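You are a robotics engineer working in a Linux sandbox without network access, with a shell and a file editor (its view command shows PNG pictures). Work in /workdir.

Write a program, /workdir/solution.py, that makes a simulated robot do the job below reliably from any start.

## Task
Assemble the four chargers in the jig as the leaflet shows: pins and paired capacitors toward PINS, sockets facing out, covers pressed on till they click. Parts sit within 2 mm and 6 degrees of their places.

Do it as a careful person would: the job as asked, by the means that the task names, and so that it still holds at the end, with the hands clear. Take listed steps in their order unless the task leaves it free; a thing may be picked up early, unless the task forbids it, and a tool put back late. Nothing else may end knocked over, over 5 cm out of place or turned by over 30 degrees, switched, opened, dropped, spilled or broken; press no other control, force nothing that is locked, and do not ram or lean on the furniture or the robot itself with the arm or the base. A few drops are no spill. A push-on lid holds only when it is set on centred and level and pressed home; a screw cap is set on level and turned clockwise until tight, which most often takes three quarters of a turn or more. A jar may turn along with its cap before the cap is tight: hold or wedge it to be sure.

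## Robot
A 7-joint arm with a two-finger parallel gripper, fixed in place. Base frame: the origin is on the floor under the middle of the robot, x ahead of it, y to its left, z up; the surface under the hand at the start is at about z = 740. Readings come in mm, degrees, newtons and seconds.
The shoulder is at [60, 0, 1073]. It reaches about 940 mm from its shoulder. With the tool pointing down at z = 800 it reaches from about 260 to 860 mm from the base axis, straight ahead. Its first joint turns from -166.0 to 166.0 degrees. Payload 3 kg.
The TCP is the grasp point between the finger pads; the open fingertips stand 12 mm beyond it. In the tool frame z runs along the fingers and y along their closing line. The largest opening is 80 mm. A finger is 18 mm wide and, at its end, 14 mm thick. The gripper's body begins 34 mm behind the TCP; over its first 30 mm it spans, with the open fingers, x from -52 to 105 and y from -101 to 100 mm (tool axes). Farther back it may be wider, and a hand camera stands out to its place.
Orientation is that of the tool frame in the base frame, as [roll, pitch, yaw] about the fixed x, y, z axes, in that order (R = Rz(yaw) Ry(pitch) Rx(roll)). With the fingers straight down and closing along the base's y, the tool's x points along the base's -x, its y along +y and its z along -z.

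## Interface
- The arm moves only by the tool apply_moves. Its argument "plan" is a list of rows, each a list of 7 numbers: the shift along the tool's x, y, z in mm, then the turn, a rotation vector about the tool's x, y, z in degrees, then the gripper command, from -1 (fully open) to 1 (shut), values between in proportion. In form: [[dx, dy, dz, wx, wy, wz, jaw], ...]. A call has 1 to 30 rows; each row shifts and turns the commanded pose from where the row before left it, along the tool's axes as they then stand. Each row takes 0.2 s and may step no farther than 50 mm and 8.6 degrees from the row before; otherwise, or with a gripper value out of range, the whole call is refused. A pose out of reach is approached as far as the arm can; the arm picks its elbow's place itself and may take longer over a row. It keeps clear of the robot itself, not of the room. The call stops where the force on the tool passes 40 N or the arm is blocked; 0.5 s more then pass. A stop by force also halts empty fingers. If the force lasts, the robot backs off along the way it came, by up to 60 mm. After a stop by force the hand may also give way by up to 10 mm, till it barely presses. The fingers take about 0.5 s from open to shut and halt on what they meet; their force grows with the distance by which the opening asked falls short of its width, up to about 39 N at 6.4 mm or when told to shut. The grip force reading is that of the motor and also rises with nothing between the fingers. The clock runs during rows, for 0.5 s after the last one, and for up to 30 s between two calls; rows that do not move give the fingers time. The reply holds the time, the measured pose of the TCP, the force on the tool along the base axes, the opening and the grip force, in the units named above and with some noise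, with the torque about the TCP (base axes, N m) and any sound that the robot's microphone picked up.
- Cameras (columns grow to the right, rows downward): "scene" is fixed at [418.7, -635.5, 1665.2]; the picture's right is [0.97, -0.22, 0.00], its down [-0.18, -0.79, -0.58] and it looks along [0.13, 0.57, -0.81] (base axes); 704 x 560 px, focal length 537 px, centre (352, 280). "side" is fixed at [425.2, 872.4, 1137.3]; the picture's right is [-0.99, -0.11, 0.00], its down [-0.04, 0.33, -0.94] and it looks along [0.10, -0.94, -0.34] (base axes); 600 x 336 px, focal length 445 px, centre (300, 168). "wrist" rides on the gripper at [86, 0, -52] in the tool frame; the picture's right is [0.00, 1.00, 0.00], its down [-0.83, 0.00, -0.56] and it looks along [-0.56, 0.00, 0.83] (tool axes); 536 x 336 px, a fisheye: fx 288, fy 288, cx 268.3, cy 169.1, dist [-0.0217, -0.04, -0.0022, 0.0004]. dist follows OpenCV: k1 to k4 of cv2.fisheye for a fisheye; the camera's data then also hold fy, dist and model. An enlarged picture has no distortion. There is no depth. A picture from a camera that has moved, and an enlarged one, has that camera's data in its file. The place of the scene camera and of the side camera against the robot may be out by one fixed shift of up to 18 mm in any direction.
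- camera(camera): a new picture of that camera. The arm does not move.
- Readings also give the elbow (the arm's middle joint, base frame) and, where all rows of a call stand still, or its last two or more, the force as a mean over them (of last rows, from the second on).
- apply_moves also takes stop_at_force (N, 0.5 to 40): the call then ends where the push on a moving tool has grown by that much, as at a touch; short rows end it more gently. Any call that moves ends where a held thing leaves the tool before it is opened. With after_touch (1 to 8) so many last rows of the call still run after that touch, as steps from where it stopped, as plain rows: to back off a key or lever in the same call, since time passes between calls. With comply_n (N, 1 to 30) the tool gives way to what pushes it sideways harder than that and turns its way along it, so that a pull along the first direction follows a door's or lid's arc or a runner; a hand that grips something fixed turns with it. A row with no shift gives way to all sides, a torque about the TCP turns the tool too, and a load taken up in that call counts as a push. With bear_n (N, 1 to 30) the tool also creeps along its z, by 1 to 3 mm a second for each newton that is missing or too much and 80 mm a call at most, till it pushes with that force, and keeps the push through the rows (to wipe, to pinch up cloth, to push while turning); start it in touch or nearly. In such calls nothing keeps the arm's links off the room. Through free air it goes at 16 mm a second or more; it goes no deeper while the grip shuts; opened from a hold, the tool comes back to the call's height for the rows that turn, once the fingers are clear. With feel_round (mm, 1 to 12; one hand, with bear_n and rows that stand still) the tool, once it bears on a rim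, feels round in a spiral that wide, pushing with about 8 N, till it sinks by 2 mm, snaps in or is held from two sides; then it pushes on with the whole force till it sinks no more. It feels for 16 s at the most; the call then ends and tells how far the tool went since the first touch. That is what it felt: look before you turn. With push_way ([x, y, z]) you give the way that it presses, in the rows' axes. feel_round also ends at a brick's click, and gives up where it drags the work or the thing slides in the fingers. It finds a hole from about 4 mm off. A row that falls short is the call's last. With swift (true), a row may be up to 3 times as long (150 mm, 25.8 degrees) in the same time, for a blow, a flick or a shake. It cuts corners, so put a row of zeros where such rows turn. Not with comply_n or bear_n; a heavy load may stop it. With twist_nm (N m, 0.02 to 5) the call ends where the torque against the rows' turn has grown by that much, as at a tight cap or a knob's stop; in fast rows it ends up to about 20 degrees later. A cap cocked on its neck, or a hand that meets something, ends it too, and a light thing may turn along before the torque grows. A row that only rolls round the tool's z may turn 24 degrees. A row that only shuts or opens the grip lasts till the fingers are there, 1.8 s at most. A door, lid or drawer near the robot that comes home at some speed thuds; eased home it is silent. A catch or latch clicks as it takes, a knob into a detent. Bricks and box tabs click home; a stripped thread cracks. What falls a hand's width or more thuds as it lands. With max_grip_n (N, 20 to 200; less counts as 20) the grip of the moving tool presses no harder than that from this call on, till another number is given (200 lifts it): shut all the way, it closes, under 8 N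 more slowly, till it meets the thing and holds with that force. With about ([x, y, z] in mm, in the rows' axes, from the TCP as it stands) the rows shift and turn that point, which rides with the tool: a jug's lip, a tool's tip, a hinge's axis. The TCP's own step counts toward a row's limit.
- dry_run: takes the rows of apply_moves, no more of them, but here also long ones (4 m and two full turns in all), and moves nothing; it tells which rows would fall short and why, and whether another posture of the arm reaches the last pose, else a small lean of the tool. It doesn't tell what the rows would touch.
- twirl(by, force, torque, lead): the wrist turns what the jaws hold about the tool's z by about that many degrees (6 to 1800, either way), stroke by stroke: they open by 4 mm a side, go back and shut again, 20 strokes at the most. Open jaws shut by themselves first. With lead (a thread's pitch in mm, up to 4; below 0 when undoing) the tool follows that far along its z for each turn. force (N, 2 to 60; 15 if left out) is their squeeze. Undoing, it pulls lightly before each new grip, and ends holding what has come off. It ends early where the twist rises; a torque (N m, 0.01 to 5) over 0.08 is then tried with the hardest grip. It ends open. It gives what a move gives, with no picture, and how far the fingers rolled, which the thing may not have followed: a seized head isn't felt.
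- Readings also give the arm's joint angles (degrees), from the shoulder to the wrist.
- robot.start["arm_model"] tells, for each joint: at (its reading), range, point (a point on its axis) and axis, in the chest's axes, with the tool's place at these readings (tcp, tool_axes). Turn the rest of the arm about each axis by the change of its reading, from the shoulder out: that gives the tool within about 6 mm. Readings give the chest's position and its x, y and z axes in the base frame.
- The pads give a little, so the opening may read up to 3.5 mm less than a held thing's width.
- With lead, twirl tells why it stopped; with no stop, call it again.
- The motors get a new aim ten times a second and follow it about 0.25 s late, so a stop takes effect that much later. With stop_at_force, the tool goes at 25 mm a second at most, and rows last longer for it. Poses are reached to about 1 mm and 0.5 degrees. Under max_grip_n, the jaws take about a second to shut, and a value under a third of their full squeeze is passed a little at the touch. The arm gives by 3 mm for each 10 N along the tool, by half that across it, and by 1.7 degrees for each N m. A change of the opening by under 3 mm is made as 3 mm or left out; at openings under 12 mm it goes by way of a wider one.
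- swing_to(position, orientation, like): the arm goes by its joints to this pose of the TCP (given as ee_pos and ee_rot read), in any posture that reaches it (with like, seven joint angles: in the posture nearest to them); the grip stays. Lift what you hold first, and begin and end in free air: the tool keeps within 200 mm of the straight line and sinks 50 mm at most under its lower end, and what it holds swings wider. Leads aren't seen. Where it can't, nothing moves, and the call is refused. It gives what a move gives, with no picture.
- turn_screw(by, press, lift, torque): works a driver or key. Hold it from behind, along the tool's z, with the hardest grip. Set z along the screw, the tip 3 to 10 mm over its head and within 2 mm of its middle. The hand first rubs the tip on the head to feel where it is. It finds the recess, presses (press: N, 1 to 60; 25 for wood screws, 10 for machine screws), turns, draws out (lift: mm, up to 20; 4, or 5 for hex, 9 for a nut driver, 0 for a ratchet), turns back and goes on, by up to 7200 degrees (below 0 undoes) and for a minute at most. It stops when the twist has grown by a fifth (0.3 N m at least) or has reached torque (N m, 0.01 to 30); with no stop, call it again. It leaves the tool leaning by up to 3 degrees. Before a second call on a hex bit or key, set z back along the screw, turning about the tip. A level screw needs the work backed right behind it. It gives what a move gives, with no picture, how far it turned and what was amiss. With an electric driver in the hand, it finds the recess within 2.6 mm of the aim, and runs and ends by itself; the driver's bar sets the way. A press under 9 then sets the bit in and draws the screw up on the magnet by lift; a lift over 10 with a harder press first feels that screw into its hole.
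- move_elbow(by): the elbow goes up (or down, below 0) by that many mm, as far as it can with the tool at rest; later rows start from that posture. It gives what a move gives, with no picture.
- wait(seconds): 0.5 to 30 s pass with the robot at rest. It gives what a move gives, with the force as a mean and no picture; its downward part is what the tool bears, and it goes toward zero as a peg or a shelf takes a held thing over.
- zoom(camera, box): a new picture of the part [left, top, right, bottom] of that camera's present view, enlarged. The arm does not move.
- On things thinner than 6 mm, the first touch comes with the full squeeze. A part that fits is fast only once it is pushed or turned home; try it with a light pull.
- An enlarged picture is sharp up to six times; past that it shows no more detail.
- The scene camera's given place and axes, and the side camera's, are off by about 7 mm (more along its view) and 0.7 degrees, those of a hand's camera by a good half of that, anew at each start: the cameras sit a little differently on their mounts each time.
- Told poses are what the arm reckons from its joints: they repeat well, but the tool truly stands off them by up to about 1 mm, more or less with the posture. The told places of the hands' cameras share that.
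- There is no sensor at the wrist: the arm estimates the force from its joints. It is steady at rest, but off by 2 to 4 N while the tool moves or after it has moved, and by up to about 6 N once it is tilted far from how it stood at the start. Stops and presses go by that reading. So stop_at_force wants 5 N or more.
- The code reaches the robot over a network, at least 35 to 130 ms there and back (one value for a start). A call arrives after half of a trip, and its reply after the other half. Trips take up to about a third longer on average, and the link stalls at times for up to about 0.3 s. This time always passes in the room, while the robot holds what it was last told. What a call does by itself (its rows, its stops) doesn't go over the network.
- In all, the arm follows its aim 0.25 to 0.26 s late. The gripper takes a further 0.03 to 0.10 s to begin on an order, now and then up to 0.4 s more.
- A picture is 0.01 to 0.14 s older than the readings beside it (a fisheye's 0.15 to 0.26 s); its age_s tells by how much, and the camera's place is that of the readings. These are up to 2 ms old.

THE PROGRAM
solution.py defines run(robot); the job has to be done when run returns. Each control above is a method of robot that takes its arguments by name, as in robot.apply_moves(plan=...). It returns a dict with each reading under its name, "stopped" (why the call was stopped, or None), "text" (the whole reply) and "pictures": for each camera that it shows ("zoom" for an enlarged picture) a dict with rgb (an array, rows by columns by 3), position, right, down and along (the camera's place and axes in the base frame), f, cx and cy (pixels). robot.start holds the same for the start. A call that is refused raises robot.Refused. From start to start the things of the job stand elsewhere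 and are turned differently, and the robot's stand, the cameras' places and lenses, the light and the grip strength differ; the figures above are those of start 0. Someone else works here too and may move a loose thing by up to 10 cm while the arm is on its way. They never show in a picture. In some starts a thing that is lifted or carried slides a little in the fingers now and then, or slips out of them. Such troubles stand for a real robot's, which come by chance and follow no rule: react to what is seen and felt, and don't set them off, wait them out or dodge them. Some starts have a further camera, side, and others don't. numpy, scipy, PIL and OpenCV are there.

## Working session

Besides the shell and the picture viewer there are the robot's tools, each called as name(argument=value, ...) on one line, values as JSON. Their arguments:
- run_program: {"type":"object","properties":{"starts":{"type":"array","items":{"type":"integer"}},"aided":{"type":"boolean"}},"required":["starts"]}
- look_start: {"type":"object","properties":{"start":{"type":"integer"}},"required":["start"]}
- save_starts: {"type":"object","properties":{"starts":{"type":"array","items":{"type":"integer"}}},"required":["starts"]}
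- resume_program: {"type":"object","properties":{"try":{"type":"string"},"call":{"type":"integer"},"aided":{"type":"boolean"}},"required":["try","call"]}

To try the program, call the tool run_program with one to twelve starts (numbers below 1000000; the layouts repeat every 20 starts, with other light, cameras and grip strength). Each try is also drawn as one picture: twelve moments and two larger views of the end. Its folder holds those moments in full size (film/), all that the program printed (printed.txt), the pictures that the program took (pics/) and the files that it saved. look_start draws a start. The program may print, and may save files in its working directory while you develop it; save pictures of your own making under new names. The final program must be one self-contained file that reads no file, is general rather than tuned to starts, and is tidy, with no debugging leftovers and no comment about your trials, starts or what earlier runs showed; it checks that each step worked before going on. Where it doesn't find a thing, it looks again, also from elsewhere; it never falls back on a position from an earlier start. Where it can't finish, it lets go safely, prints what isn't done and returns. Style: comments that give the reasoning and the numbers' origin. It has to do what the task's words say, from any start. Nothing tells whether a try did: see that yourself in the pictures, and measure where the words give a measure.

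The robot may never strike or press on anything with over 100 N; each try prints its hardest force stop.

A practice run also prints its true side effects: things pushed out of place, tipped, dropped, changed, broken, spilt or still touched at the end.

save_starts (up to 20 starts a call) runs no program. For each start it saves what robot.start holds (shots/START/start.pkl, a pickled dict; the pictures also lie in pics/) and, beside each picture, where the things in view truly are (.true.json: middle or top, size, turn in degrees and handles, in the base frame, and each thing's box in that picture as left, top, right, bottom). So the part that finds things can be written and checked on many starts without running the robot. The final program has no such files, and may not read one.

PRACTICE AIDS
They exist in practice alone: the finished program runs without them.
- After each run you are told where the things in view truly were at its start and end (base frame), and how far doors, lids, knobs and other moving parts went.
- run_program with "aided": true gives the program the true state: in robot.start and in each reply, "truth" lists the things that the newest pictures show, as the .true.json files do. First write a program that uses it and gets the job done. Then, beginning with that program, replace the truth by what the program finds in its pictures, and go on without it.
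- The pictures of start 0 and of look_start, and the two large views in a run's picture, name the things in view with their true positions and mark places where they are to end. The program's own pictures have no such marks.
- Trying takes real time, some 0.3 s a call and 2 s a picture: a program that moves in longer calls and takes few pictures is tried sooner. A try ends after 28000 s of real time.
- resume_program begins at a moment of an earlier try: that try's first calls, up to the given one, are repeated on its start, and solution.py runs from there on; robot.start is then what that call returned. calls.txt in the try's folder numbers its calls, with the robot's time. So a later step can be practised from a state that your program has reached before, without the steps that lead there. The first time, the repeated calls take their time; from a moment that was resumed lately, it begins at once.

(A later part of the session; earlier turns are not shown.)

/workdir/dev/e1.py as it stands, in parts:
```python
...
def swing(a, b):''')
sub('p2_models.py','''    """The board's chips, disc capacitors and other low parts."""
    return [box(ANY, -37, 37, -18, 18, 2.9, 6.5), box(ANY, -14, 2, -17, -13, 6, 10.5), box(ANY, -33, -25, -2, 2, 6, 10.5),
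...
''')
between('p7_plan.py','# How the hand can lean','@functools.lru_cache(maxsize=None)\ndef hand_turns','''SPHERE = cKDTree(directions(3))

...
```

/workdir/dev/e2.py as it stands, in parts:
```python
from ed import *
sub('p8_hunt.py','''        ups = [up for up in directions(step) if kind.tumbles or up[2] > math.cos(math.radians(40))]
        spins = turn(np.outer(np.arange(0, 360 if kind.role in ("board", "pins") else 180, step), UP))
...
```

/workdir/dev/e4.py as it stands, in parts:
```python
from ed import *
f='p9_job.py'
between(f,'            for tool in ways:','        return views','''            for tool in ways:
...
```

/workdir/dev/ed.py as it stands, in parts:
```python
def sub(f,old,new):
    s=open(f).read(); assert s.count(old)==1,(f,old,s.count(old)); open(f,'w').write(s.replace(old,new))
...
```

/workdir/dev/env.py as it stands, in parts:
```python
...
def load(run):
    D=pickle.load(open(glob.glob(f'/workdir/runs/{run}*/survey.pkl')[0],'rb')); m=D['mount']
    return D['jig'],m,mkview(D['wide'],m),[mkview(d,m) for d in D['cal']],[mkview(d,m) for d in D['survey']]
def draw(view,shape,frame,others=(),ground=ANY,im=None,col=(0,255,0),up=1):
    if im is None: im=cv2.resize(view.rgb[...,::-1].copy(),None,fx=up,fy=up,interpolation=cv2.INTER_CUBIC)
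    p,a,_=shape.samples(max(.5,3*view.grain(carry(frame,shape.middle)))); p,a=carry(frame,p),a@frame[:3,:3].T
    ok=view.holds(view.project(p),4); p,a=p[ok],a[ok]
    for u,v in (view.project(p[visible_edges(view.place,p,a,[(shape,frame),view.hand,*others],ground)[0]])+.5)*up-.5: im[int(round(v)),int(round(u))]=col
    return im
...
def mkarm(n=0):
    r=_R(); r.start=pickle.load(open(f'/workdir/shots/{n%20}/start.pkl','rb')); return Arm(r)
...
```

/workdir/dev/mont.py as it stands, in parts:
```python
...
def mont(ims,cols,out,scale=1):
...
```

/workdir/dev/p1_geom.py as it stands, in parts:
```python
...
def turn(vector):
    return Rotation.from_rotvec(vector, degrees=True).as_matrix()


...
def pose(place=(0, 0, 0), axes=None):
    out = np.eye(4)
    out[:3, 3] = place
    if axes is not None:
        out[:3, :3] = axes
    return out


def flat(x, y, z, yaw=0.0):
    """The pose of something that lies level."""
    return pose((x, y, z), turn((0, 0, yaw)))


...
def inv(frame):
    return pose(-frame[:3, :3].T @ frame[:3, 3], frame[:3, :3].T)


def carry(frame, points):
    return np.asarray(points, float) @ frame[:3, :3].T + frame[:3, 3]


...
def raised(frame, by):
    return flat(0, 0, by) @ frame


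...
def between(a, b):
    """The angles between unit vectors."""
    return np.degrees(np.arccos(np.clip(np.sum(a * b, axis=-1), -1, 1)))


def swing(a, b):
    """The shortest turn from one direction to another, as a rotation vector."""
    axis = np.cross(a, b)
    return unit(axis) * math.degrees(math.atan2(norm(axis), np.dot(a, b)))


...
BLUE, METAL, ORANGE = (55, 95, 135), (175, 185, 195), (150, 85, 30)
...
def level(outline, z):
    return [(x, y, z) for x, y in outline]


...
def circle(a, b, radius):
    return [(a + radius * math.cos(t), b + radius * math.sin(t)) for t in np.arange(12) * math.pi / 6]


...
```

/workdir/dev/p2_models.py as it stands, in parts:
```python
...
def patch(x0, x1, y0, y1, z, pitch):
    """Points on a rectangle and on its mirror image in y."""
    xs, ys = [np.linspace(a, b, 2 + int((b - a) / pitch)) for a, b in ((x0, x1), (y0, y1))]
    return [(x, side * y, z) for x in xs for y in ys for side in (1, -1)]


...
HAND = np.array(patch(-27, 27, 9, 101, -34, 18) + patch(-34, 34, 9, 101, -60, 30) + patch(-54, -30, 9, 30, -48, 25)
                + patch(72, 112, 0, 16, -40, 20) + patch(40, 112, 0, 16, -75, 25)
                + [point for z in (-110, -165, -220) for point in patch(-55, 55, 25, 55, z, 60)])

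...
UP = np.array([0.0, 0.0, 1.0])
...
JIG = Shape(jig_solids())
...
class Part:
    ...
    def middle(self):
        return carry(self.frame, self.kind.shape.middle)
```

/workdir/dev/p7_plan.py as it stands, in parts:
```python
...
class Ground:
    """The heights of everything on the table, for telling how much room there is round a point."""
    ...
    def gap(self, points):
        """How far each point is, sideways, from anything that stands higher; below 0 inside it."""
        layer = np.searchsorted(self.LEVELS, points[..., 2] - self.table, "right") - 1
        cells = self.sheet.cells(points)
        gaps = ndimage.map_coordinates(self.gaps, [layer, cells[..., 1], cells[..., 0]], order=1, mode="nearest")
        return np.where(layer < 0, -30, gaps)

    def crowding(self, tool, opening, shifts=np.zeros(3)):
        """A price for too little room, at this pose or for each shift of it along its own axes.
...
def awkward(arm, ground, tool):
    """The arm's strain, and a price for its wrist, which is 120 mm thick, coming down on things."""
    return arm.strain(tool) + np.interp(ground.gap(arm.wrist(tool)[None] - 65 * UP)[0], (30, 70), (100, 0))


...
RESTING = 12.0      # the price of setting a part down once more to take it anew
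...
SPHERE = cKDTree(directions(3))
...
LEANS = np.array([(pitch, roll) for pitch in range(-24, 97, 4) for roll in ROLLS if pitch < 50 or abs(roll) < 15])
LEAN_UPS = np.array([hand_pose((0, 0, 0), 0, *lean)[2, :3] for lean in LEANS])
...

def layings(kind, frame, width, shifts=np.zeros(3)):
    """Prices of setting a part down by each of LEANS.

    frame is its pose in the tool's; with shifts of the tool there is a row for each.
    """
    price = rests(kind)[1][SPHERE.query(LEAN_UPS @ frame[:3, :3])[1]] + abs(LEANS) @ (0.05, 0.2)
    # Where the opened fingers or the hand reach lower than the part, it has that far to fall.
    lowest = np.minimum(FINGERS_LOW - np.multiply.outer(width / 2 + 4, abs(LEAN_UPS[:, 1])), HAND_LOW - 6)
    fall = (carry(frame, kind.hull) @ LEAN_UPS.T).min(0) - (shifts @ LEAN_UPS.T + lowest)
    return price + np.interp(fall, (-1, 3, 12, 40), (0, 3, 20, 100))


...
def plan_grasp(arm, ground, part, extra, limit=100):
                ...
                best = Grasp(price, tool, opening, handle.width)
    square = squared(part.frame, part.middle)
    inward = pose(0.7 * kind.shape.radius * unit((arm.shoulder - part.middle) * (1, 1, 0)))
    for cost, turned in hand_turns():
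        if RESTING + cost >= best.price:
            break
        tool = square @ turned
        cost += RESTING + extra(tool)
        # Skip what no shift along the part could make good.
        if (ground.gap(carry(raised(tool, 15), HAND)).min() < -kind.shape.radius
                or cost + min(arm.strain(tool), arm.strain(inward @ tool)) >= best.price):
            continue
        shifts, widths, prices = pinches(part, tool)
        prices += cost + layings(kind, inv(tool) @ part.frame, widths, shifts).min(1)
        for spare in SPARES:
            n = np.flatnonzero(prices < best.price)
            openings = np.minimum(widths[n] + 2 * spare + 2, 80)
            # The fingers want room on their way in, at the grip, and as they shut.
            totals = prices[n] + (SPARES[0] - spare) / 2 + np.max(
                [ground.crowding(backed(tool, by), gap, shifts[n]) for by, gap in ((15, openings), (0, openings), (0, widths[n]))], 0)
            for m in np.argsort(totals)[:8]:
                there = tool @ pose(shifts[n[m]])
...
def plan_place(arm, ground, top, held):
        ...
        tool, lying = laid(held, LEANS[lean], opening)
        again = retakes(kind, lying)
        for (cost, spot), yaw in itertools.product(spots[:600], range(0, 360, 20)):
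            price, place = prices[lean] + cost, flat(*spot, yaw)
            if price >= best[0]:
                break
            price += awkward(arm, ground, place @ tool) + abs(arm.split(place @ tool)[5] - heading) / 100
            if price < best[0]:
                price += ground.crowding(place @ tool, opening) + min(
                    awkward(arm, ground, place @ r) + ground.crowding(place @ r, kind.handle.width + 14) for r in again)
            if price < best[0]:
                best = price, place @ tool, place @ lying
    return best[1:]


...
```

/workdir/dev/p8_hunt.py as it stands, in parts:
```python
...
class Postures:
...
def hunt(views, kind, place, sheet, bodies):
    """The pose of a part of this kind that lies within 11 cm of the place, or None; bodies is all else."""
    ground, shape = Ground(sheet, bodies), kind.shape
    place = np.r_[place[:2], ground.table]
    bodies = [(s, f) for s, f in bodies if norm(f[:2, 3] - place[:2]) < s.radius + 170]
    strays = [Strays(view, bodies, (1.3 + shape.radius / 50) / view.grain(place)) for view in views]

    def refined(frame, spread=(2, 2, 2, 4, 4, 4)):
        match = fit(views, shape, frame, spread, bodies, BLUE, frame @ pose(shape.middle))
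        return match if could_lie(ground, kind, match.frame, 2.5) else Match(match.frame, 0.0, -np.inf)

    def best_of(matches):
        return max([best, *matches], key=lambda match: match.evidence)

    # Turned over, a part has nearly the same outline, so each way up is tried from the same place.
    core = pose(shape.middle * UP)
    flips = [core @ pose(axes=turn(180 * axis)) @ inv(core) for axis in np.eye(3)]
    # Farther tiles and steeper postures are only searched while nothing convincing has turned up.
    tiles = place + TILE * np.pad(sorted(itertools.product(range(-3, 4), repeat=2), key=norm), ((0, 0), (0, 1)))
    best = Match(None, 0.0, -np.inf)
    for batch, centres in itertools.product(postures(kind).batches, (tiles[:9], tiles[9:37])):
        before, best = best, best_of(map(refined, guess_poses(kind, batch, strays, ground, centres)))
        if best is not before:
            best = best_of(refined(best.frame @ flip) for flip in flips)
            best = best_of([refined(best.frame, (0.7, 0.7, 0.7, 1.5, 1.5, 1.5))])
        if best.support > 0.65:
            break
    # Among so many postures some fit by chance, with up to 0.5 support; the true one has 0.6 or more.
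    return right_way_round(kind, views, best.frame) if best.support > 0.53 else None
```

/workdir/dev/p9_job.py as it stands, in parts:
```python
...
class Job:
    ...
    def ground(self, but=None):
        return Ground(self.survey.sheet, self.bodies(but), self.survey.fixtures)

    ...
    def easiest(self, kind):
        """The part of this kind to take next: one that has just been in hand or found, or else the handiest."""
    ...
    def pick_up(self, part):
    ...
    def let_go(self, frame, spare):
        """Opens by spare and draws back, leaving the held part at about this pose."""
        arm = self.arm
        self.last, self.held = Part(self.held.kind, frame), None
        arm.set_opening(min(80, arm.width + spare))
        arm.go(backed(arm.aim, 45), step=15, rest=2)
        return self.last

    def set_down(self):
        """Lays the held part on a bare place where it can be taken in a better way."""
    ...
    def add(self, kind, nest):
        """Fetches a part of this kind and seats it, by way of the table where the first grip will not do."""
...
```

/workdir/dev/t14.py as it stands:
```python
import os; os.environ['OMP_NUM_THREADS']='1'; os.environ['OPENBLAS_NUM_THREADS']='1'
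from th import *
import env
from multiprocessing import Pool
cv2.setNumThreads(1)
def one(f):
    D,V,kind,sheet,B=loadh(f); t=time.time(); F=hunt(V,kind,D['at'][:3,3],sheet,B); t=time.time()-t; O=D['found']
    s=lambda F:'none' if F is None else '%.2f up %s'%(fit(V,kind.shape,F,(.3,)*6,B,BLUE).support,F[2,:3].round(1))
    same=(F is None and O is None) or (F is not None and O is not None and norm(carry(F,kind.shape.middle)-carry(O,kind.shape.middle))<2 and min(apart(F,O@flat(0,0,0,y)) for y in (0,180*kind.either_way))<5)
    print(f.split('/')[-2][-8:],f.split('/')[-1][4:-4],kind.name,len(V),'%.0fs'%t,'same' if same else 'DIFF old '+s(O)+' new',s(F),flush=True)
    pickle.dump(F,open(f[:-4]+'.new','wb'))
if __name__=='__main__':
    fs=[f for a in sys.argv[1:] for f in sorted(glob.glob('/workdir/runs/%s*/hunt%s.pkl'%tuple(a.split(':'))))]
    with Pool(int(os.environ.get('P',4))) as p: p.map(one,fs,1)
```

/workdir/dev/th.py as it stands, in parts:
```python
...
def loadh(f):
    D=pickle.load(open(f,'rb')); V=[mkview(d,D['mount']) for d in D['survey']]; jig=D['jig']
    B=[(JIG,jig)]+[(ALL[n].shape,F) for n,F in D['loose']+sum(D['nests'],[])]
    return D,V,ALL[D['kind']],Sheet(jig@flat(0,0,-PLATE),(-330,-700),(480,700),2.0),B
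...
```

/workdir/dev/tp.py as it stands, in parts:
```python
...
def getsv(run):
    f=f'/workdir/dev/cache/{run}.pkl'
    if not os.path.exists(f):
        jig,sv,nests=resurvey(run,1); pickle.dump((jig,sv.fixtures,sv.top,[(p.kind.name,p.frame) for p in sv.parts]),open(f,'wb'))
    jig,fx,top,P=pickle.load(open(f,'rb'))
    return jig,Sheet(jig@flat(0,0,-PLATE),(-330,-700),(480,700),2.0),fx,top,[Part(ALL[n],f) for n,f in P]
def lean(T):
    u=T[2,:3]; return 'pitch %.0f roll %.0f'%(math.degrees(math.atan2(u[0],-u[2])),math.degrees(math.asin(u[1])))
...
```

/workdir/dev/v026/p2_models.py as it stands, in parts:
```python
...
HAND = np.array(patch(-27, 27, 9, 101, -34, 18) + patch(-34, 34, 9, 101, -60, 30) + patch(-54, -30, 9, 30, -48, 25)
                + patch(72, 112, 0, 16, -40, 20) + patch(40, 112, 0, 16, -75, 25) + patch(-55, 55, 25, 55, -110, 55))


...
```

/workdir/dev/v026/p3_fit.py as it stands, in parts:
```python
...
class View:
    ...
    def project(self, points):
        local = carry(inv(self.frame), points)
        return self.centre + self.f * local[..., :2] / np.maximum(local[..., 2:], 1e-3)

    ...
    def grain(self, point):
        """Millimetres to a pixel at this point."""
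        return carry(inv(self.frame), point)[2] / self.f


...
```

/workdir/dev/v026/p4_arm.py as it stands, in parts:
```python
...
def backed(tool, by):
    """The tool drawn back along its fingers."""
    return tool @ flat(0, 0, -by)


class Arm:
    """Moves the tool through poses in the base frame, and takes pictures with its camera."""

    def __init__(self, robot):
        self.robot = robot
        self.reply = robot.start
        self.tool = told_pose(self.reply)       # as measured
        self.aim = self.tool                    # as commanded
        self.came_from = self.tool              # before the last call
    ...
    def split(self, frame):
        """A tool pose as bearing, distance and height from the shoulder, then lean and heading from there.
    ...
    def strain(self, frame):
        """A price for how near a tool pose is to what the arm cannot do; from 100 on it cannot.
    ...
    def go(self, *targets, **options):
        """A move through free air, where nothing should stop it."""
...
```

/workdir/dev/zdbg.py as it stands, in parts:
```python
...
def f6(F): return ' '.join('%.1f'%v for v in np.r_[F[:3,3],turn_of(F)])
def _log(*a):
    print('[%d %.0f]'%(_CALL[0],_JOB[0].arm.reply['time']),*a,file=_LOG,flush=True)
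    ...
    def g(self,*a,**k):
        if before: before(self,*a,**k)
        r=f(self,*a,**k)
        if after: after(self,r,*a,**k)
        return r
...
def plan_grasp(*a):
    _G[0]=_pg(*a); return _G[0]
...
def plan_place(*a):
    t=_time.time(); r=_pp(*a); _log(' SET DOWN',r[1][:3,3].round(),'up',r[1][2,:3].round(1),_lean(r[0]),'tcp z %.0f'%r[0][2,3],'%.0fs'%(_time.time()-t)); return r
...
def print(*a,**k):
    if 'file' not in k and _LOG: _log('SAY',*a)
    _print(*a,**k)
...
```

```bash
cd /workdir/dev; tail -n 30 x4.py x5.py x6.py xh.py xs.py; grep -n 'HUNT 6 ' ../runs/026_start111/log.txt; grep -n -B12 -A3 'HUNT 6 ' ../runs/026_start111/log.txt | cut -c1-140; tail -3 ../runs/026_start111/calls.txt; ls ../runs/026_start111 | grep -v '^f' 
```

```text
==> x4.py <==
def f6(F): return ' '.join('%.1f'%v for v in np.r_[F[:3,3],turn_of(F)])
def run(robot):
    np.set_printoptions(suppress=True,precision=2)
    a=Arm(robot); F=open('log.txt','w')
    def P(*x): print(*x,file=F,flush=True)
    def raw(rows):
        r=robot.apply_moves(plan=rows); a.note(r); return r
    t0=a.tool
    for k in range(3): raw([[0.04,0,0,0,0,0.04,-1]]*30)
    P('tiny',f6(inv(t0)@a.tool)); a.aim=a.tool; t0=a.tool
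    for k in range(3):
        raw([[10,0,0,0,0,6,-1]]*15)
        back=inv(np.linalg.matrix_power(nudge([10,0,0,0,0,6]),1))
        raw([[*map(float,back[:3,3]),0,0,-6,-1]]*15+[[0,0,0,0,0,0,-1]]*2); P('loop',f6(inv(t0)@a.tool))
    for k in range(3):
        raw([[10,0,0,0,0,6,-1]]*15); raw([[0,0,0,0,0,-6,-1]]*15); M=np.linalg.matrix_power(nudge([10,0,0,0,0,6]),15)[:3,3]
        raw([[*map(float,-M/5),0,0,0,-1]]*5+[[0,0,0,0,0,0,-1]]*2); P('loop2',f6(inv(t0)@a.tool))
    a.aim=a.tool
    a.move(hand_pose((700,0,1000),0),rest=2)
    a.move(hand_pose((880,0,1020),0),rest=2); P(a.reply['text'][:500]); P(f6(a.tool)); t0=a.tool
    r=raw([[20,0,0,0,0,0,-1]]*4+[[0,0,0,0,0,0,-1]]*2); P(f6(a.tool),'reach' in r['text'])
    a.aim=a.tool
    a.move(hand_pose((600,0,1000),0),rest=2); P(f6(a.tool)); a.aim=a.tool
    a.move(hand_pose((600,0,900),-110),rest=2); P(a.split(a.tool),a.reply['joint angles'])
    P(robot.dry_run(plan=[[0,0,0,0,0,5,-1]]*12))
    r=raw([[0,0,0,0,0,5,-1]]*12); P(r['text'][:400]); P(a.split(a.tool),a.reply['joint angles'])
    r=raw([[0,0,0,0,0,-5,-1]]*12); P(a.split(a.tool),a.reply['joint angles'])

==> x5.py <==
import pickle
def run(robot):
    a=Arm(robot); out=[]
    s=robot.start['pictures']['side']; C=np.array(s['position']); A=np.c_[s['right'],s['down'],s['along']]
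    for h,t,r in ((0,0,0),(90,0,0),(45,0,0),(0,0,-60),(0,0,60)):
        T=hand_pose((520,380,1050 if r==0 else 1080),h,t,r)
        if not a.move(T,rest=3,opening=40): continue
        p=(carry(a.tool,(10,0,-70))-C)@A; u=s['cx']+s['f']*p[0]/p[2]; v=s['cy']+s['f']*p[1]/p[2]; w=s['f']*150/p[2]
        z=robot.zoom(camera='side',box=[int(max(0,u-w)),int(max(0,v-w*.8)),int(u+w),int(v+w*.8)])['pictures']['zoom']
        out.append((a.tool,z))
    pickle.dump(out,open('hand.pkl','wb'))

==> x6.py <==

def run(robot):
    print(robot.start['text'])
    print({k:v for k,v in robot.start.items() if k not in('text','pictures')})
    r=robot.dry_run(plan=[[0,0,10,0,0,0,0],[0,0,300,0,0,0,0]]); print(r)
    r=robot.dry_run(plan=[[0,0,-10,0,0,0,0]]); print(r)

==> xh.py <==

def run(robot):
    """Only the awkward parts: pinch, set down, retake."""
    job = Job(robot); job.find_jig(); job.look_round()
    order=[k for st in STEPS for k in st.values()]
    for part in sorted(job.loose,key=lambda p:order.index(p.kind)):
        job.failed=[]; job.arm.bumped=False
        if part not in job.loose or job.plan(part,limit=RESTING): continue
        _log('== ',part.kind.name); job.last=part; kind=part.kind
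        for attempt in range(4):
            try:
                if attempt: job.recover(kind,0)
                for n in range(3):
                    job.pick_up(job.easiest(kind)); ok=job.fit_for_seating(); job.set_down()
                    if ok: break
                print('OK' if ok else 'BAD',kind.name); job.last=None; break
            except Trouble as t: print(t)
    job.arm.move(raised(job.arm.aim,100))

==> xs.py <==
def run(robot):
    job = Job(robot); job.find_jig(); job.look_round()
    print(len(job.loose))
132:[339 712] HUNT 6 board 5 views ('off', array([14., 12.,  5.]), 'up', array([-0.14,  0.19,  0.97])) 0.49 56s
120-[307 651]    fit 39 camera_error 0.86 | 0.0 -0.3 -0.0 0.0 -0.0 -0.1
121-[307 651]    fit 40 release 0.63 | -0.4 -0.4 0.0 0.2 -0.1 -0.2
122-[307 651] ==  board 2
123-[309 656]    fit 41 inspect 0.71 | 0.1 0.3 0.4 -0.0 0.0 -0.1
124-[309 656]  grip [ 701. -116.  750.] price 0 at [-8. -3. 24.] line 0 pitch 0 roll -0 w 18
125-[311 658]    steered [-0.09 -0.19 -0.4 ] [-0.11  0.08 -0.  ]
126-[314 662]   picked w 17.6
127-[318 672]    fit 42 line_up_hold 0.63 | -0.6 0.3 0.8 -0.2 0.1 0.2
128-[318 672]    fit 43 camera_error_jig 0.84 | 0.1 0.0 0.2 0.0 -0.0 -0.0
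129-[318 672]    fit 44 camera_error 0.88 | -0.1 0.4 -0.0 0.0 0.0 0.1
130-[321 674]   ! DROP forced   0.0 [ 553. -318.  809.]
131-[321 677] SAY Nest 2: the arm was stopped: DROP forced.
132:[339 712] HUNT 6 board 5 views ('off', array([14., 12.,  5.]), 'up', array([-0.14,  0.19,  0.97])) 0.49 56s
133-[341 745]  grip [ 551. -326.  755.] price 3 at [-7. -3. 25.] line 0 pitch 6 roll 1 w 18
134-[343 747]    steered [ 0.12 -0.01 -0.21] [-0.09  0.29 -0.23]
135-[345 750] SAY Nest 2: the fingers missed the board.
1376 3191.5 s apply_moves
1377 3192.9 s apply_moves
1378 3194.1 s apply_moves
calls.txt
hunt1.pkl
hunt10.pkl
hunt11.pkl
hunt12.pkl
hunt13.pkl
hunt14.pkl
hunt15.pkl
hunt16.pkl
hunt17.pkl
hunt18.pkl
hunt19.pkl
hunt2.pkl
hunt20.pkl
hunt21.pkl
hunt22.pkl
hunt23.pkl
hunt24.pkl
hunt25.pkl
hunt26.pkl
hunt27.pkl
hunt28.pkl
hunt29.pkl
hunt3.pkl
hunt30.pkl
hunt31.pkl
hunt4.pkl
hunt5.pkl
hunt6.new
hunt6.pkl
hunt7.pkl
hunt8.pkl
hunt9.pkl
log.txt
pics
printed.txt
solution.py
survey1.pkl
survey2.pkl
survey3.pkl
survey4.pkl
survey5.pkl
survey6.pkl
survey7.pkl
survey8.pkl
survey9.pkl
```

```bash
cd /workdir/dev; cat > zflip.py <<'EOF'

# ---- parts are first turned over (development only) ----
_rests=rests; _INV=[False]
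@functools.lru_cache(maxsize=None)
def _inverted(kind):
    rest,_=_rests(kind); wrong=(2*RESTING*between(rest,-UP)/90)[SPHERE.query(SPHERE.data,19)[1]].max(1)
    return rest,wrong+kind.shape.radius*np.interp(between(rest,SPHERE.data),(0,30,90),(0,1/4,1/3))
def rests(kind): return _inverted(kind) if _INV[0] else _rests(kind)
_add0=Job.add; _FL=set()
def _add1(s,kind,nest):
    if nest in FLIP_NESTS and (kind,nest) not in _FL:
        _FL.add((kind,nest)); h=kind.handle; _log('SAY TURNING OVER',kind.name)
        try:
            for _ in range(3):
                part=s.easiest(kind)
                if part.frame[2,2]<-.8: break
                _INV[0]=True; kind.handle=h._replace(top=-99); s.pick_up(part); s.set_down(); kind.handle=h; _INV[0]=False
        finally: _INV[0]=False; kind.handle=h
        _log('SAY TURNED')
    return _add0(s,kind,nest)
Job.add=_add1
FLIP_NESTS=(0,2)
EOF
cat > t15.py <<'EOF'
from tp import *
from th import loadh
arm=mkarm()
def sim(G,top,p,n=4):
    for _ in range(n):
        t=time.time(); g=plan_grasp(arm,G,p,lambda T:0); t=time.time()-t
        if g is None: print('   NONE'); return
        r=inv(p.frame)@g.tool
        print('   up',p.frame[2,:3].round(1),'price %.0f'%g.price,'at',r[:3,3].round(),'line',r[:3,1].round(1),lean(g.tool),'w %.0f/%.0f strain %.0f crowd %.0f %.0fs'%(g.width,g.opening,arm.strain(g.tool),G.crowding(g.tool,g.opening),t),end='')
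        if g.price<RESTING: print(); return
        arm.tool=g.tool; arm.reply=dict(width=g.width); held=Part(p.kind,inv(g.tool)@p.frame); t=time.time()
        T,L=plan_place(arm,G,top,held); print(' ->',lean(T),T[:3,3].round(),'head %.0f'%arm.split(T)[5],'fall %.0f'%(carry(T@held.frame,p.kind.hull)[:,2].min()-G.table),'awk %.0f cr %.0f'%(awkward(arm,G,T),G.crowding(T,g.width+12)),'%.0fs'%(time.time()-t),flush=True); p=Part(p.kind,L)
if __name__=='__main__':
  jig,sheet,fx,top,parts=getsv(sys.argv[1]); done=set()
  for p in parts:
    if p.kind.role+p.kind.name[0]*(p.kind.role=='pins') in done: continue
    done.add(p.kind.role+p.kind.name[0]*(p.kind.role=='pins'))
    G=Ground(sheet,[(JIG,jig)]+[q.body for q in parts if q is not p],fx)
    r=rests(p.kind)[0][-1]; F=p.frame@pose(p.kind.shape.middle)@pose(axes=turn((180,0,0))@turn(swing(r,-UP)))@pose(-p.kind.shape.middle)
    F=raised(F,G.table-carry(F,p.kind.hull)[:,2].min()); print(p.kind.name,p.middle.round()); sim(G,top,Part(p.kind,F))
EOF
timeout 570 python3 t15.py 020_start41
```

```text
white shell [424.  16. 748.]
   up [ 0.  0. -1.] price 50 at [-45.  -2.  -0.] line [ 0.3 -1.  -0. ] pitch -12 roll 0 w 49/65 strain 5 crowd 0 85s -> pitch 96 roll 0 [436. 370. 835.] head 95 fall 0 awk 0 cr 0 6s
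   up [-0. -0.  1.] price 1 at [ 2.  0. 17.] line [-0. -1. -0.] pitch 12 roll 0 w 46/60 strain 0 crowd 0 0s
board [474. 287. 750.]
   up [ 0. -0. -1.] price 36 at [22. -0. -1.] line [ 0.  1. -0.] pitch -18 roll 0 w 38/54 strain 0 crowd 0 88s -> pitch 84 roll 0 [540. 316. 797.] head 107 fall 0 awk 0 cr 0 1s
   up [0. 0. 1.] price 0 at [-8. -3. 24.] line [-0.  1. -0.] pitch -0 roll 0 w 18/32 strain 0 crowd 0 0s
white cover [ 577. -334.  749.]
   up [-0.  0. -1.] price 41 at [-22.   0.  -3.] line [-0. -1. -0.] pitch -12 roll 0 w 46/62 strain 3 crowd 0 106s -> pitch 92 roll 0 [ 291. -518.  810.] head 66 fall 0 awk 0 cr 0 3s
   up [-0. -0.  1.] price 0 at [ 0.  0. 18.] line [-0. -1.  0.] pitch -0 roll 0 w 46/60 strain 0 crowd 0 0s
flat pin block [784. -46. 749.]
   up [-0.  0. -1.] price 47 at [ -0. -23.   0.] line [ 1.  0. -0.] pitch -18 roll 0 w 13/29 strain 0 crowd 0 37s -> pitch 72 roll 0 [482. 133. 784.] head 83 fall 1 awk 0 cr 0 0s
   up [-0. -1. -0.] price 21 at [  0. -21.  19.] line [ 1.  0. -0.] pitch -24 roll 0 w 13/29 strain 0 crowd 0 27s -> pitch 56 roll 0 [576. 301. 766.] head 70 fall 0 awk 0 cr 0 2s
   up [ 0. -0.  1.] price 0 at [ 0.  0. 24.] line [0. 1. 0.] pitch -0 roll -0 w 34/48 strain 0 crowd 0 0s
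round pin block [ 741. -178.  749.]
   up [-0.3  0.  -1. ] price 31 at [-3.  0.  4.] line [-0. -1. -0.] pitch -18 roll 0 w 40/56 strain 0 crowd 0 48s -> pitch 72 roll 0 [ 435. -538.  784.] head 75 fall 0 awk 0 cr 0 3s
   up [-0. -0.  1.] price 0 at [ 0. -0. 24.] line [-0. -1.  0.] pitch -0 roll 0 w 34/48 strain 0 crowd 0 0s
black socket block [769. 257. 750.]
   up [-0. -0. -1.] price 46 at [ 1. -0.  4.] line [ 0.4  0.9 -0. ] pitch -6 roll 0 w 38/54 strain 0 crowd 0 14s -> pitch 36 roll 0 [570. 290. 760.] head -70 fall 0 awk 0 cr 0 0s
   up [ 1. -0. -0.] price 23 at [15. -0. 16.] line [ 0.  1. -0.] pitch -24 roll 0 w 34/50 strain 0 crowd 0 32s -> pitch 52 roll 0 [517. 375. 760.] head -59 fall 0 awk 0 cr 0 0s
   up [0. 0. 1.] price 0 at [ 0.  0. 24.] line [-0.  1.  0.] pitch -0 roll 0 w 34/48 strain 0 crowd 0 0s
```

```bash
cd /workdir/dev; cat > e5.py <<'EOF'
from ed import *
sub('p2_models.py','''patch(40, 112, 0, 16, -75, 25)
                + [point for z in (-110, -165, -220) for point in patch(-55, 55, 25, 55, z, 60)])''','''patch(40, 112, 0, 16, -75, 25) + patch(-55, 55, 25, 55, -110, 55)
                + [point for z in range(-80, -221, -20) for point in level(circle(0, 0, 55), z)])''')
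sub('p4_arm.py','''class Arm:''','''def withdrawn(tool):
    """The tool clear of what it has let go of: drawn back, and lifted even where it points level."""
    return raised(backed(tool, 45), max(0, 10 + 45 * tool[2, 2]))


class Arm:''')
sub('p9_job.py','arm.go(backed(arm.aim, 45), step=15, rest=2)','arm.go(withdrawn(arm.aim), step=15, rest=2)')
f='p7_plan.py'
between(f,'def layings(','    # Where the opened fingers','''def landings(kind, frame):
    """Prices of how a part at this pose in the tool comes to lie, if it is let go at each of LEANS."""
    return rests(kind)[1][SPHERE.query(LEAN_UPS @ frame[:3, :3])[1]] + abs(LEANS) @ (0.05, 0.2)


def layings(kind, frame, width, shifts=np.zeros(3)):
    """Prices of setting such a part down by each of LEANS; with shifts of the tool there is a row for each."""
''')
sub(f,'return price + np.interp(fall,','return landings(kind, frame) + np.interp(fall,')
between(f,'        # Skip what no shift','        shifts, widths, prices = pinches','''        # Skip what no shift along the part could make good.
        least = cost + landings(kind, inv(tool) @ part.frame).min()
        if (least >= best.price or least + min(arm.strain(tool), arm.strain(inward @ tool)) >= best.price
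                or ground.gap(carry(raised(tool, 15), HAND)).min() < -kind.shape.radius):
            continue
''')
sub(f,'''                price += ground.crowding(place @ tool, opening) + min(
                    awkward(arm, ground, place @ r) + ground.crowding(place @ r, kind.handle.width + 14) for r in again)
''','''                price += max(ground.crowding(place @ t, opening) for t in (tool, withdrawn(tool)))
                price += min(awkward(arm, ground, place @ r) + ground.crowding(place @ r, kind.handle.width + 14) for r in again)
''')
EOF
python3 e5.py; timeout 570 python3 t15.py 020_start41; grep -c . t14.log; grep DIFF t14.log
```

```text
white shell [424.  16. 748.]
   up [ 0.  0. -1.] price 50 at [-45.  -2.  -0.] line [ 0.3 -1.  -0. ] pitch -12 roll 0 w 49/65 strain 5 crowd 0 24s -> pitch 96 roll 0 [ 331. -520.  835.] head 82 fall 0 awk 0 cr 0 6s
   up [-0. -0.  1.] price 0 at [ 0.  0. 15.] line [-0. -1. -0.] pitch -0 roll 0 w 46/60 strain 0 crowd 0 0s
board [474. 287. 750.]
   up [ 0. -0. -1.] price 36 at [22. -0. -1.] line [ 0.  1. -0.] pitch -18 roll 0 w 38/54 strain 0 crowd 0 10s -> pitch 84 roll 0 [540. 316. 797.] head 107 fall 0 awk 0 cr 0 1s
   up [0. 0. 1.] price 0 at [-8. -3. 24.] line [-0.  1. -0.] pitch -0 roll 0 w 18/32 strain 0 crowd 0 0s
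white cover [ 577. -334.  749.]
   up [-0.  0. -1.] price 41 at [-22.   0.  -3.] line [-0. -1. -0.] pitch -12 roll 0 w 46/62 strain 3 crowd 0 14s -> pitch 92 roll 0 [ 323. -518.  810.] head 63 fall 0 awk 0 cr 0 3s
   up [-0. -0.  1.] price 0 at [ 0.  0. 18.] line [-0. -1.  0.] pitch -0 roll 0 w 46/60 strain 0 crowd 0 0s
flat pin block [784. -46. 749.]
   up [-0.  0. -1.] price 47 at [ -0. -23.   0.] line [ 1.  0. -0.] pitch -18 roll 0 w 13/29 strain 0 crowd 0 11s -> pitch 72 roll 0 [482. 133. 784.] head 83 fall 1 awk 0 cr 0 0s
   up [-0. -1. -0.] price 21 at [  0. -21.  19.] line [ 1.  0. -0.] pitch -24 roll 0 w 13/29 strain 0 crowd 0 3s -> pitch 56 roll 0 [576. 301. 766.] head 70 fall 0 awk 0 cr 0 2s
   up [ 0. -0.  1.] price 0 at [ 0.  0. 24.] line [0. 1. 0.] pitch -0 roll -0 w 34/48 strain 0 crowd 0 0s
round pin block [ 741. -178.  749.]
   up [-0.3  0.  -1. ] price 31 at [-3.  0.  4.] line [-0. -1. -0.] pitch -18 roll 0 w 40/56 strain 0 crowd 0 8s -> pitch 72 roll 0 [ 403. -522.  784.] head 77 fall 0 awk 0 cr 0 3s
   up [-0. -0.  1.] price 0 at [ 0. -0. 24.] line [-0. -1.  0.] pitch -0 roll 0 w 34/48 strain 0 crowd 0 0s
black socket block [769. 257. 750.]
   up [-0. -0. -1.] price 46 at [ 1. -0.  4.] line [ 0.4  0.9 -0. ] pitch -6 roll 0 w 38/54 strain 0 crowd 0 4s -> pitch 36 roll 0 [570. 290. 760.] head -70 fall 0 awk 0 cr 0 0s
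   up [ 1. -0. -0.] price 23 at [15. -0. 16.] line [ 0.  1. -0.] pitch -24 roll 0 w 34/50 strain 0 crowd 0 5s -> pitch 52 roll 0 [517. 375. 760.] head -59 fall 0 awk 0 cr 0 1s
   up [0. 0. 1.] price 0 at [ 0.  0. 24.] line [-0.  1.  0.] pitch -0 roll 0 w 34/48 strain 0 crowd 0 0s
28
start111 10 board 5 28s DIFF old none new 0.85 up [ 0.  0. -1.]
start111 11 board 5 120s DIFF old none new 0.82 up [ 0. -0. -1.]
start111 15 board 5 131s DIFF old 0.45 up [ 0.1 -0.   1. ] new 0.82 up [ 0. -0. -1.]
start111 16 board 5 23s DIFF old none new 0.84 up [ 0.  0. -1.]
```

```bash
cd /workdir/dev; sleep 575; grep -c . t14.log
```

```text
52
```

```bash
cd /workdir/dev; sleep 575; grep -c . t14.log
```

```text
90
```

```bash
cd /workdir/dev; sleep 575; cat t14.log | tail -n +9 | cut -c6-
```

```text
103 1 white shell 5 23s same 0.82 up [-0.  -0.2  1. ]
103 2 white shell 5 20s same 0.86 up [0.1 0.  1. ]
102 1 white shell 5 67s same 0.85 up [-0.  0.  1.]
103 3 flat pin block 4 16s same 0.82 up [-0.  0.  1.]
106 1 round pin block 4 9s same 0.76 up [-0.  0.  1.]
107 1 black socket block 5 11s same 0.84 up [-0. -0.  1.]
108 1 black shell 4 25s same 0.77 up [-0. -0.  1.]
108 2 black shell 4 25s same 0.77 up [-0.  0.  1.]
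108 3 round pin block 4 37s same 0.68 up [-0.  0.  1.]
108 5 round pin block 4 10s same 0.71 up [-0.  0.  1.]
108 4 round pin block 4 44s same 0.67 up [-0.  0.  1.]
108 6 black socket block 4 8s same 0.75 up [-0.  0.  1.]
108 7 white cover 5 33s same 0.87 up [-0.  0.  1.]
111 10 board 5 28s DIFF old none new 0.85 up [ 0.  0. -1.]
111 1 white shell 5 89s same 0.77 up [ 0. -0.  1.]
111 11 board 5 120s DIFF old none new 0.82 up [ 0. -0. -1.]
111 13 board 4 14s same 0.80 up [0. 0. 1.]
111 14 board 5 38s same 0.73 up [-0.3  0.1  0.9]
111 15 board 5 131s DIFF old 0.45 up [ 0.1 -0.   1. ] new 0.82 up [ 0. -0. -1.]
111 16 board 5 23s DIFF old none new 0.84 up [ 0.  0. -1.]
111 17 board 5 123s DIFF old 0.46 up [-0.   0.1  1. ] new 0.82 up [ 0. -0. -1.]
111 12 board 5 443s same none
111 18 board 5 23s DIFF old 0.49 up [-0.  -0.2  1. ] new 0.87 up [ 0.  0. -1.]
111 19 board 5 21s DIFF old none new 0.86 up [ 0.  0. -1.]
111 2 black shell 5 28s same 0.81 up [ 0.4 -0.   0.9]
111 20 board 5 83s DIFF old none new 0.83 up [ 0. -0. -1.]
111 22 board 5 79s DIFF old 0.46 up [-0.1 -0.   1. ] new 0.82 up [ 0.  0. -1.]
111 23 board 5 19s DIFF old none new 0.84 up [ 0.  0. -1.]
111 24 board 5 83s DIFF old 0.43 up [-0.1  0.4  0.9] new 0.84 up [ 0. -0. -1.]
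111 25 board 5 21s DIFF old none new 0.85 up [-0. -0. -1.]
111 21 board 5 310s same none
111 27 flat pin block 5 28s same 0.81 up [-0.6  0.1  0.8]
111 28 white socket block 5 15s same 0.84 up [ 0. -0.  1.]
111 26 board 5 81s DIFF old 0.45 up [-0.1 -0.   1. ] new 0.83 up [ 0. -0. -1.]
111 3 black shell 5 25s same 0.84 up [-0.1  0.2  1. ]
111 29 white cover 5 29s same 0.84 up [ 0.  -0.3  1. ]
111 30 white cover 5 33s same 0.83 up [-0.1 -0.4  0.9]
111 31 black cover 5 39s same 0.77 up [0. 0. 1.]
111 4 black shell 4 14s same 0.80 up [ 0. -0.  1.]
111 5 board 5 20s same 0.76 up [-0.  -0.3  1. ]
111 6 board 5 19s DIFF old 0.49 up [-0.2  0.   1. ] new 0.86 up [-0. -0. -1.]
111 7 board 5 20s DIFF old none new 0.85 up [ 0.  0. -1.]
111 9 board 5 20s DIFF old 0.45 up [0.1 0.2 1. ] new 0.84 up [ 0.  0. -1.]
112 1 white shell 5 22s same 0.78 up [ 0.  -0.2  1. ]
112 10 white socket block 5 14s same 0.86 up [-1.  0.  0.]
111 8 board 5 80s DIFF old 0.44 up [-0.1  0.2  1. ] new 0.85 up [ 0. -0. -1.]
112 11 black cover 5 31s same 0.75 up [ 0.  -0.3  1. ]
112 12 black cover 5 33s same 0.74 up [ 0.  -0.6  0.8]
112 2 white shell 5 19s same 0.82 up [ 0.1 -0.1  1. ]
112 4 board 4 17s same 0.78 up [-0.2 -0.   1. ]
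112 3 black shell 5 25s same 0.79 up [-0.3 -0.   1. ]
112 5 board 5 23s same 0.73 up [-0.   0.3  1. ]
112 6 board 5 24s same 0.67 up [-0.2 -0.2  1. ]
112 7 flat pin block 4 13s same 0.92 up [-0. -0.  1.]
112 8 round pin block 5 14s same 0.69 up [ 0.5 -0.   0.9]
112 9 white socket block 5 9s same 0.86 up [-1. -0. -0.]
113 1 white shell 5 22s same 0.81 up [0.  0.2 1. ]
113 10 black shell 5 23s same 0.70 up [0.  0.2 1. ]
113 11 board 5 17s DIFF old none new 0.79 up [ 0. -0. -1.]
113 12 board 5 68s DIFF old none new 0.76 up [ 0. -0. -1.]
113 14 board 5 23s same 0.68 up [0. 0. 1.]
113 15 board 5 23s same 0.69 up [0. 0. 1.]
113 16 board 5 25s same 0.66 up [0. 0. 1.]
113 17 board 5 22s same 0.68 up [0. 0. 1.]
113 18 board 5 22s same 0.70 up [0. 0. 1.]
113 19 board 5 24s same 0.68 up [0. 0. 1.]
113 2 white shell 5 28s same 0.74 up [0.  0.3 0.9]
113 20 board 5 21s same 0.66 up [ 0.1 -0.1  1. ]
113 21 round pin block 5 18s same 0.66 up [0.3 0.5 0.8]
113 22 round pin block 5 19s same 0.69 up [-0.2  0.1  1. ]
113 23 black socket block 5 14s same 0.79 up [-0. -0.  1.]
113 24 black socket block 5 15s same 0.70 up [-1. -0.  0.]
113 13 board 5 318s same none
113 3 white shell 5 19s same 0.79 up [-0.   0.3  0.9]
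113 4 white shell 5 19s same 0.80 up [0.  0.3 0.9]
113 25 black cover 5 43s same 0.76 up [0. 0. 1.]
113 5 white shell 5 15s same 0.80 up [-0.  -0.3  0.9]
113 6 white shell 5 16s same 0.79 up [0.  0.3 0.9]
113 7 white shell 5 16s same 0.79 up [-0.  -0.4  0.9]
113 8 white shell 5 16s same 0.80 up [0.  0.3 0.9]
115 1 white shell 5 15s DIFF old 0.89 up [-0.  0.  1.] new 0.65 up [ 0. -0.  1.]
115 10 round pin block 4 15s same 0.72 up [-0.3 -0.   0.9]
115 11 round pin block 4 9s same 0.76 up [-0. -0.  1.]
115 12 white socket block 5 16s same 0.86 up [-0.   0.5 -0.9]
113 9 black shell 4 73s same 0.67 up [-0.1  0.1  1. ]
115 13 white socket block 5 15s same 0.84 up [-0.   0.5 -0.9]
115 14 white socket block 5 17s same 0.84 up [-0.   0.5 -0.9]
115 15 white socket block 5 16s same 0.84 up [-0.   0.5 -0.9]
115 16 white socket block 5 17s same 0.85 up [-0.   0.5 -0.9]
115 17 white socket block 5 17s same 0.84 up [-0.   0.5 -0.9]
115 18 white socket block 5 17s same 0.84 up [-0.   0.5 -0.9]
115 19 white socket block 5 16s same 0.83 up [-0.   0.5 -0.9]
115 20 white socket block 5 15s same 0.84 up [-0.   0.5 -0.9]
115 2 white shell 5 22s same 0.86 up [-0.2  0.1  1. ]
115 21 white socket block 5 15s same 0.85 up [-0.   0.5 -0.9]
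115 22 white socket block 5 15s same 0.84 up [-0.   0.5 -0.9]
115 23 white socket block 5 15s same 0.85 up [-0.   0.5 -0.9]
115 24 white socket block 5 15s same 0.84 up [-0.   0.5 -0.9]
115 26 black socket block 4 6s same 0.82 up [-1.  0. -0.]
115 25 white socket block 5 16s same 0.84 up [-0.   0.5 -0.9]
115 27 black cover 5 21s same 0.78 up [-0. -0.  1.]
115 28 black cover 5 18s same 0.79 up [-0. -0.  1.]
115 3 black shell 5 26s same 0.73 up [ 0.1 -0.2  1. ]
115 30 black cover 5 17s DIFF old 0.49 up [-0.  -0.2  1. ] new 0.81 up [-0.  0. -1.]
115 31 black cover 5 18s DIFF old 0.49 up [ 0.  -0.2  1. ] new 0.82 up [-0.  0. -1.]
115 32 black cover 5 17s DIFF old none new 0.80 up [ 0.  0. -1.]
115 29 black cover 4 86s DIFF old none new 0.77 up [ 0.  0. -1.]
115 33 black cover 4 13s DIFF old none new 0.80 up [ 0. -0. -1.]
115 34 black cover 5 16s DIFF old 0.48 up [ 0.  -0.2  1. ] new 0.82 up [ 0. -0. -1.]
115 35 black cover 5 16s DIFF old none new 0.80 up [-0.  0. -1.]
115 4 board 5 269s same 0.59 up [-0. -0.  1.]
115 6 board 5 24s same 0.76 up [0. 0. 1.]
```

```bash
cd /workdir/dev; tail -4 t14.log; cat > hv2.py <<'EOF'
from th import *
ims=[]
for a in sys.argv[1:]:
    run,n=a.split(':'); f=glob.glob(f'/workdir/runs/{run}*/hunt{n}.pkl')[0]; D,V,kind,sheet,B=loadh(f); F=D['found']; N=pickle.load(open(f[:-4]+'.new','rb'))
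    print(D['at'][:3,3],f6(F),f6(N)); P=carry(N,kind.shape.middle)
    for v in V[:3]:
        im=draw(v,kind.shape,F,B,BLUE,up=2); im=draw(v,kind.shape,N,B,BLUE,im=im,col=(0,0,255),up=2); c=v.project(P)*2+.5; h=2*80/v.grain(P); size=400
        ims.append(cv2.warpAffine(im,np.array([[size/2/h,0,size/2-c[0]*size/2/h],[0,size/2/h,size/2-c[1]*size/2/h]]),(size,size),flags=cv2.INTER_AREA))
mont(ims,3,'/workdir/pics/a.png')
EOF
python3 hv2.py 026_start115:1 026_start115:4
```

```text
start115 4 board 5 269s same 0.59 up [-0. -0.  1.]
start115 6 board 5 24s same 0.76 up [0. 0. 1.]
start115 5 board 5 308s same 0.63 up [-0. -0.  1.]
start115 7 board 5 23s same 0.76 up [0.  0.3 1. ]
[501.73 166.13 750.2 ] [567.17, 219.77, 739.85, 0.0, 0.08, 28.3] [559.88, 215.86, 739.81, -0.04, 0.08, -151.71]
[600.   -61.61 750.2 ] [599.36, -62.3, 752.21, -2.37, 0.6, 0.1] [599.42, -62.37, 752.31, -2.85, 0.53, 0.19]
```

View /workdir/pics/a.png

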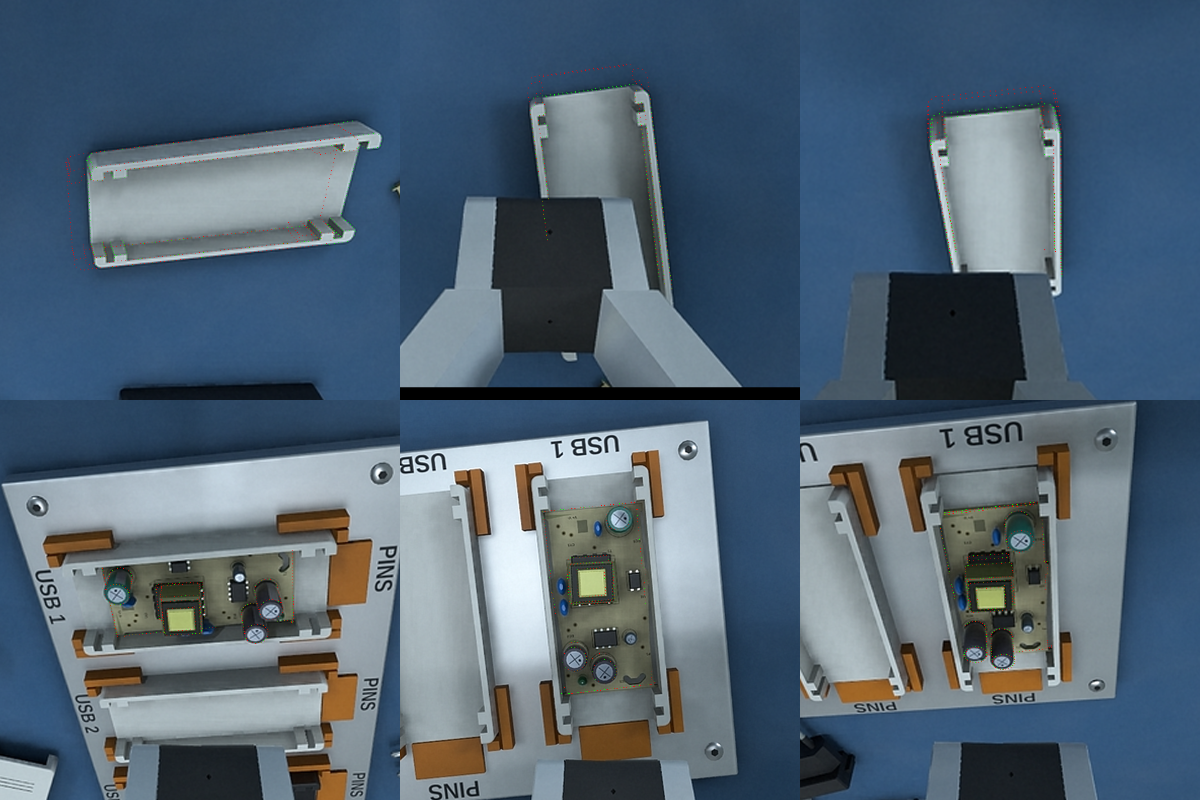

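```bash
cd /workdir/dev; cat > e6.py <<'EOF'
from ed import *
between('p8_hunt.py','    # Turned over, a part','    # Farther tiles','''    # Turned over, or slid along by the 8.6 mm pitch of a shell's ribs, a part fits nearly as well; so these are compared.
    core = pose(shape.middle * UP)
    alike = [core @ pose(axes=turn(180 * axis)) @ inv(core) for axis in np.eye(3)] + [flat(x, 0, 0) for x in (-8.6, 8.6)]
''')
sub('p8_hunt.py','refined(best.frame @ flip) for flip in flips','refined(best.frame @ change) for change in alike')
EOF
python3 e6.py; pkill -f t14.py; P=2 python3 t14.py 026_start115:1 026_start115:30; ./build.sh p[1-9]_*.py zdbg.py zflip.py
```

```text
start115 1 white shell 5 17s same 0.89 up [-0.  0.  1.]
start115 30 black cover 5 19s DIFF old 0.49 up [-0.  -0.2  1. ] new 0.81 up [-0.  0. -1.]
```

run_program(starts=[121])

```text
start 121: the program ran to its end; ended at 2388 s after 1044 calls; force stops 0; side effects: none; picture: runs/027_start121/film.png
truly, at the start (base frame, mm): white lower shell middle [425.0, 17.0, 747.0], turned -54.0 degrees; charger board middle [475.0, 288.0, 749.0], turned -55.0 degrees; flat pin block middle [785.0, -44.0, 749.0], turned 86.0 degrees; white socket block middle [728.0, -67.0, 749.0], turned 15.0 degrees; white lower shell middle [653.0, 370.0, 747.0], turned 134.0 degrees; charger board middle [608.0, -462.0, 749.0], turned -86.0 degrees; flat pin block middle [479.0, -357.0, 749.0], turned -19.0 degrees; white socket block middle [710.0, -303.0, 749.0], turned 59.0 degrees; black lower shell middle [557.0, 170.0, 747.0], turned -175.0 degrees; charger board middle [691.0, 276.0, 749.0], turned -92.0 degrees; round pin block middle [828.0, 151.0, 749.0], turned 53.0 degrees; black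 socket block middle [770.0, 260.0, 749.0], turned -110.0 degrees; black lower shell middle [692.0, 153.0, 747.0], turned -94.0 degrees; charger board middle [466.0, -431.0, 749.0], turned 102.0 degrees; round pin block middle [743.0, -176.0, 749.0], turned -30.0 degrees; black socket block middle [733.0, 58.0, 749.0], turned -8.0 degrees
truly, at the end (base frame, mm): white lower shell middle [600.0, -84.0, 757.0], turned -90.0 degrees; charger board middle [601.0, -229.0, 761.0], turned -90.0 degrees; flat pin block middle [654.0, -13.0, 762.0], turned -90.0 degrees; white socket block middle [555.0, -84.0, 762.0], turned 90.0 degrees; white lower shell middle [600.0, -12.0, 757.0], turned -90.0 degrees; charger board middle [601.0, -155.0, 761.0], turned -90.0 degrees; flat pin block middle [654.0, -84.0, 762.0], turned -90.0 degrees; white socket block middle [555.0, -13.0, 762.0], turned 90.0 degrees; black lower shell middle [600.0, -229.0, 757.0], turned 90.0 degrees; charger board middle [600.0, -13.0, 761.0], turned -90.0 degrees; round pin block middle [665.0, -229.0, 762.0], turned -90.0 degrees; black socket block middle [555.0, -228.0, 762.0], turned 90.0 degrees; black lower shell middle [600.0, -156.0, 757.0], turned 90.0 degrees; charger board middle [601.0, -85.0, 761.0], turned -90.0 degrees; round pin block middle [664.0, -155.0, 762.0], turned -90.0 degrees; black socket block middle [555.0, -155.0, 762.0], turned 90.0 degrees
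Setback: the board is not where it was.
Nest 1: assembled.
Nest 2: assembled.
Nest 3: assembled.
Nest 4: assembled.
```

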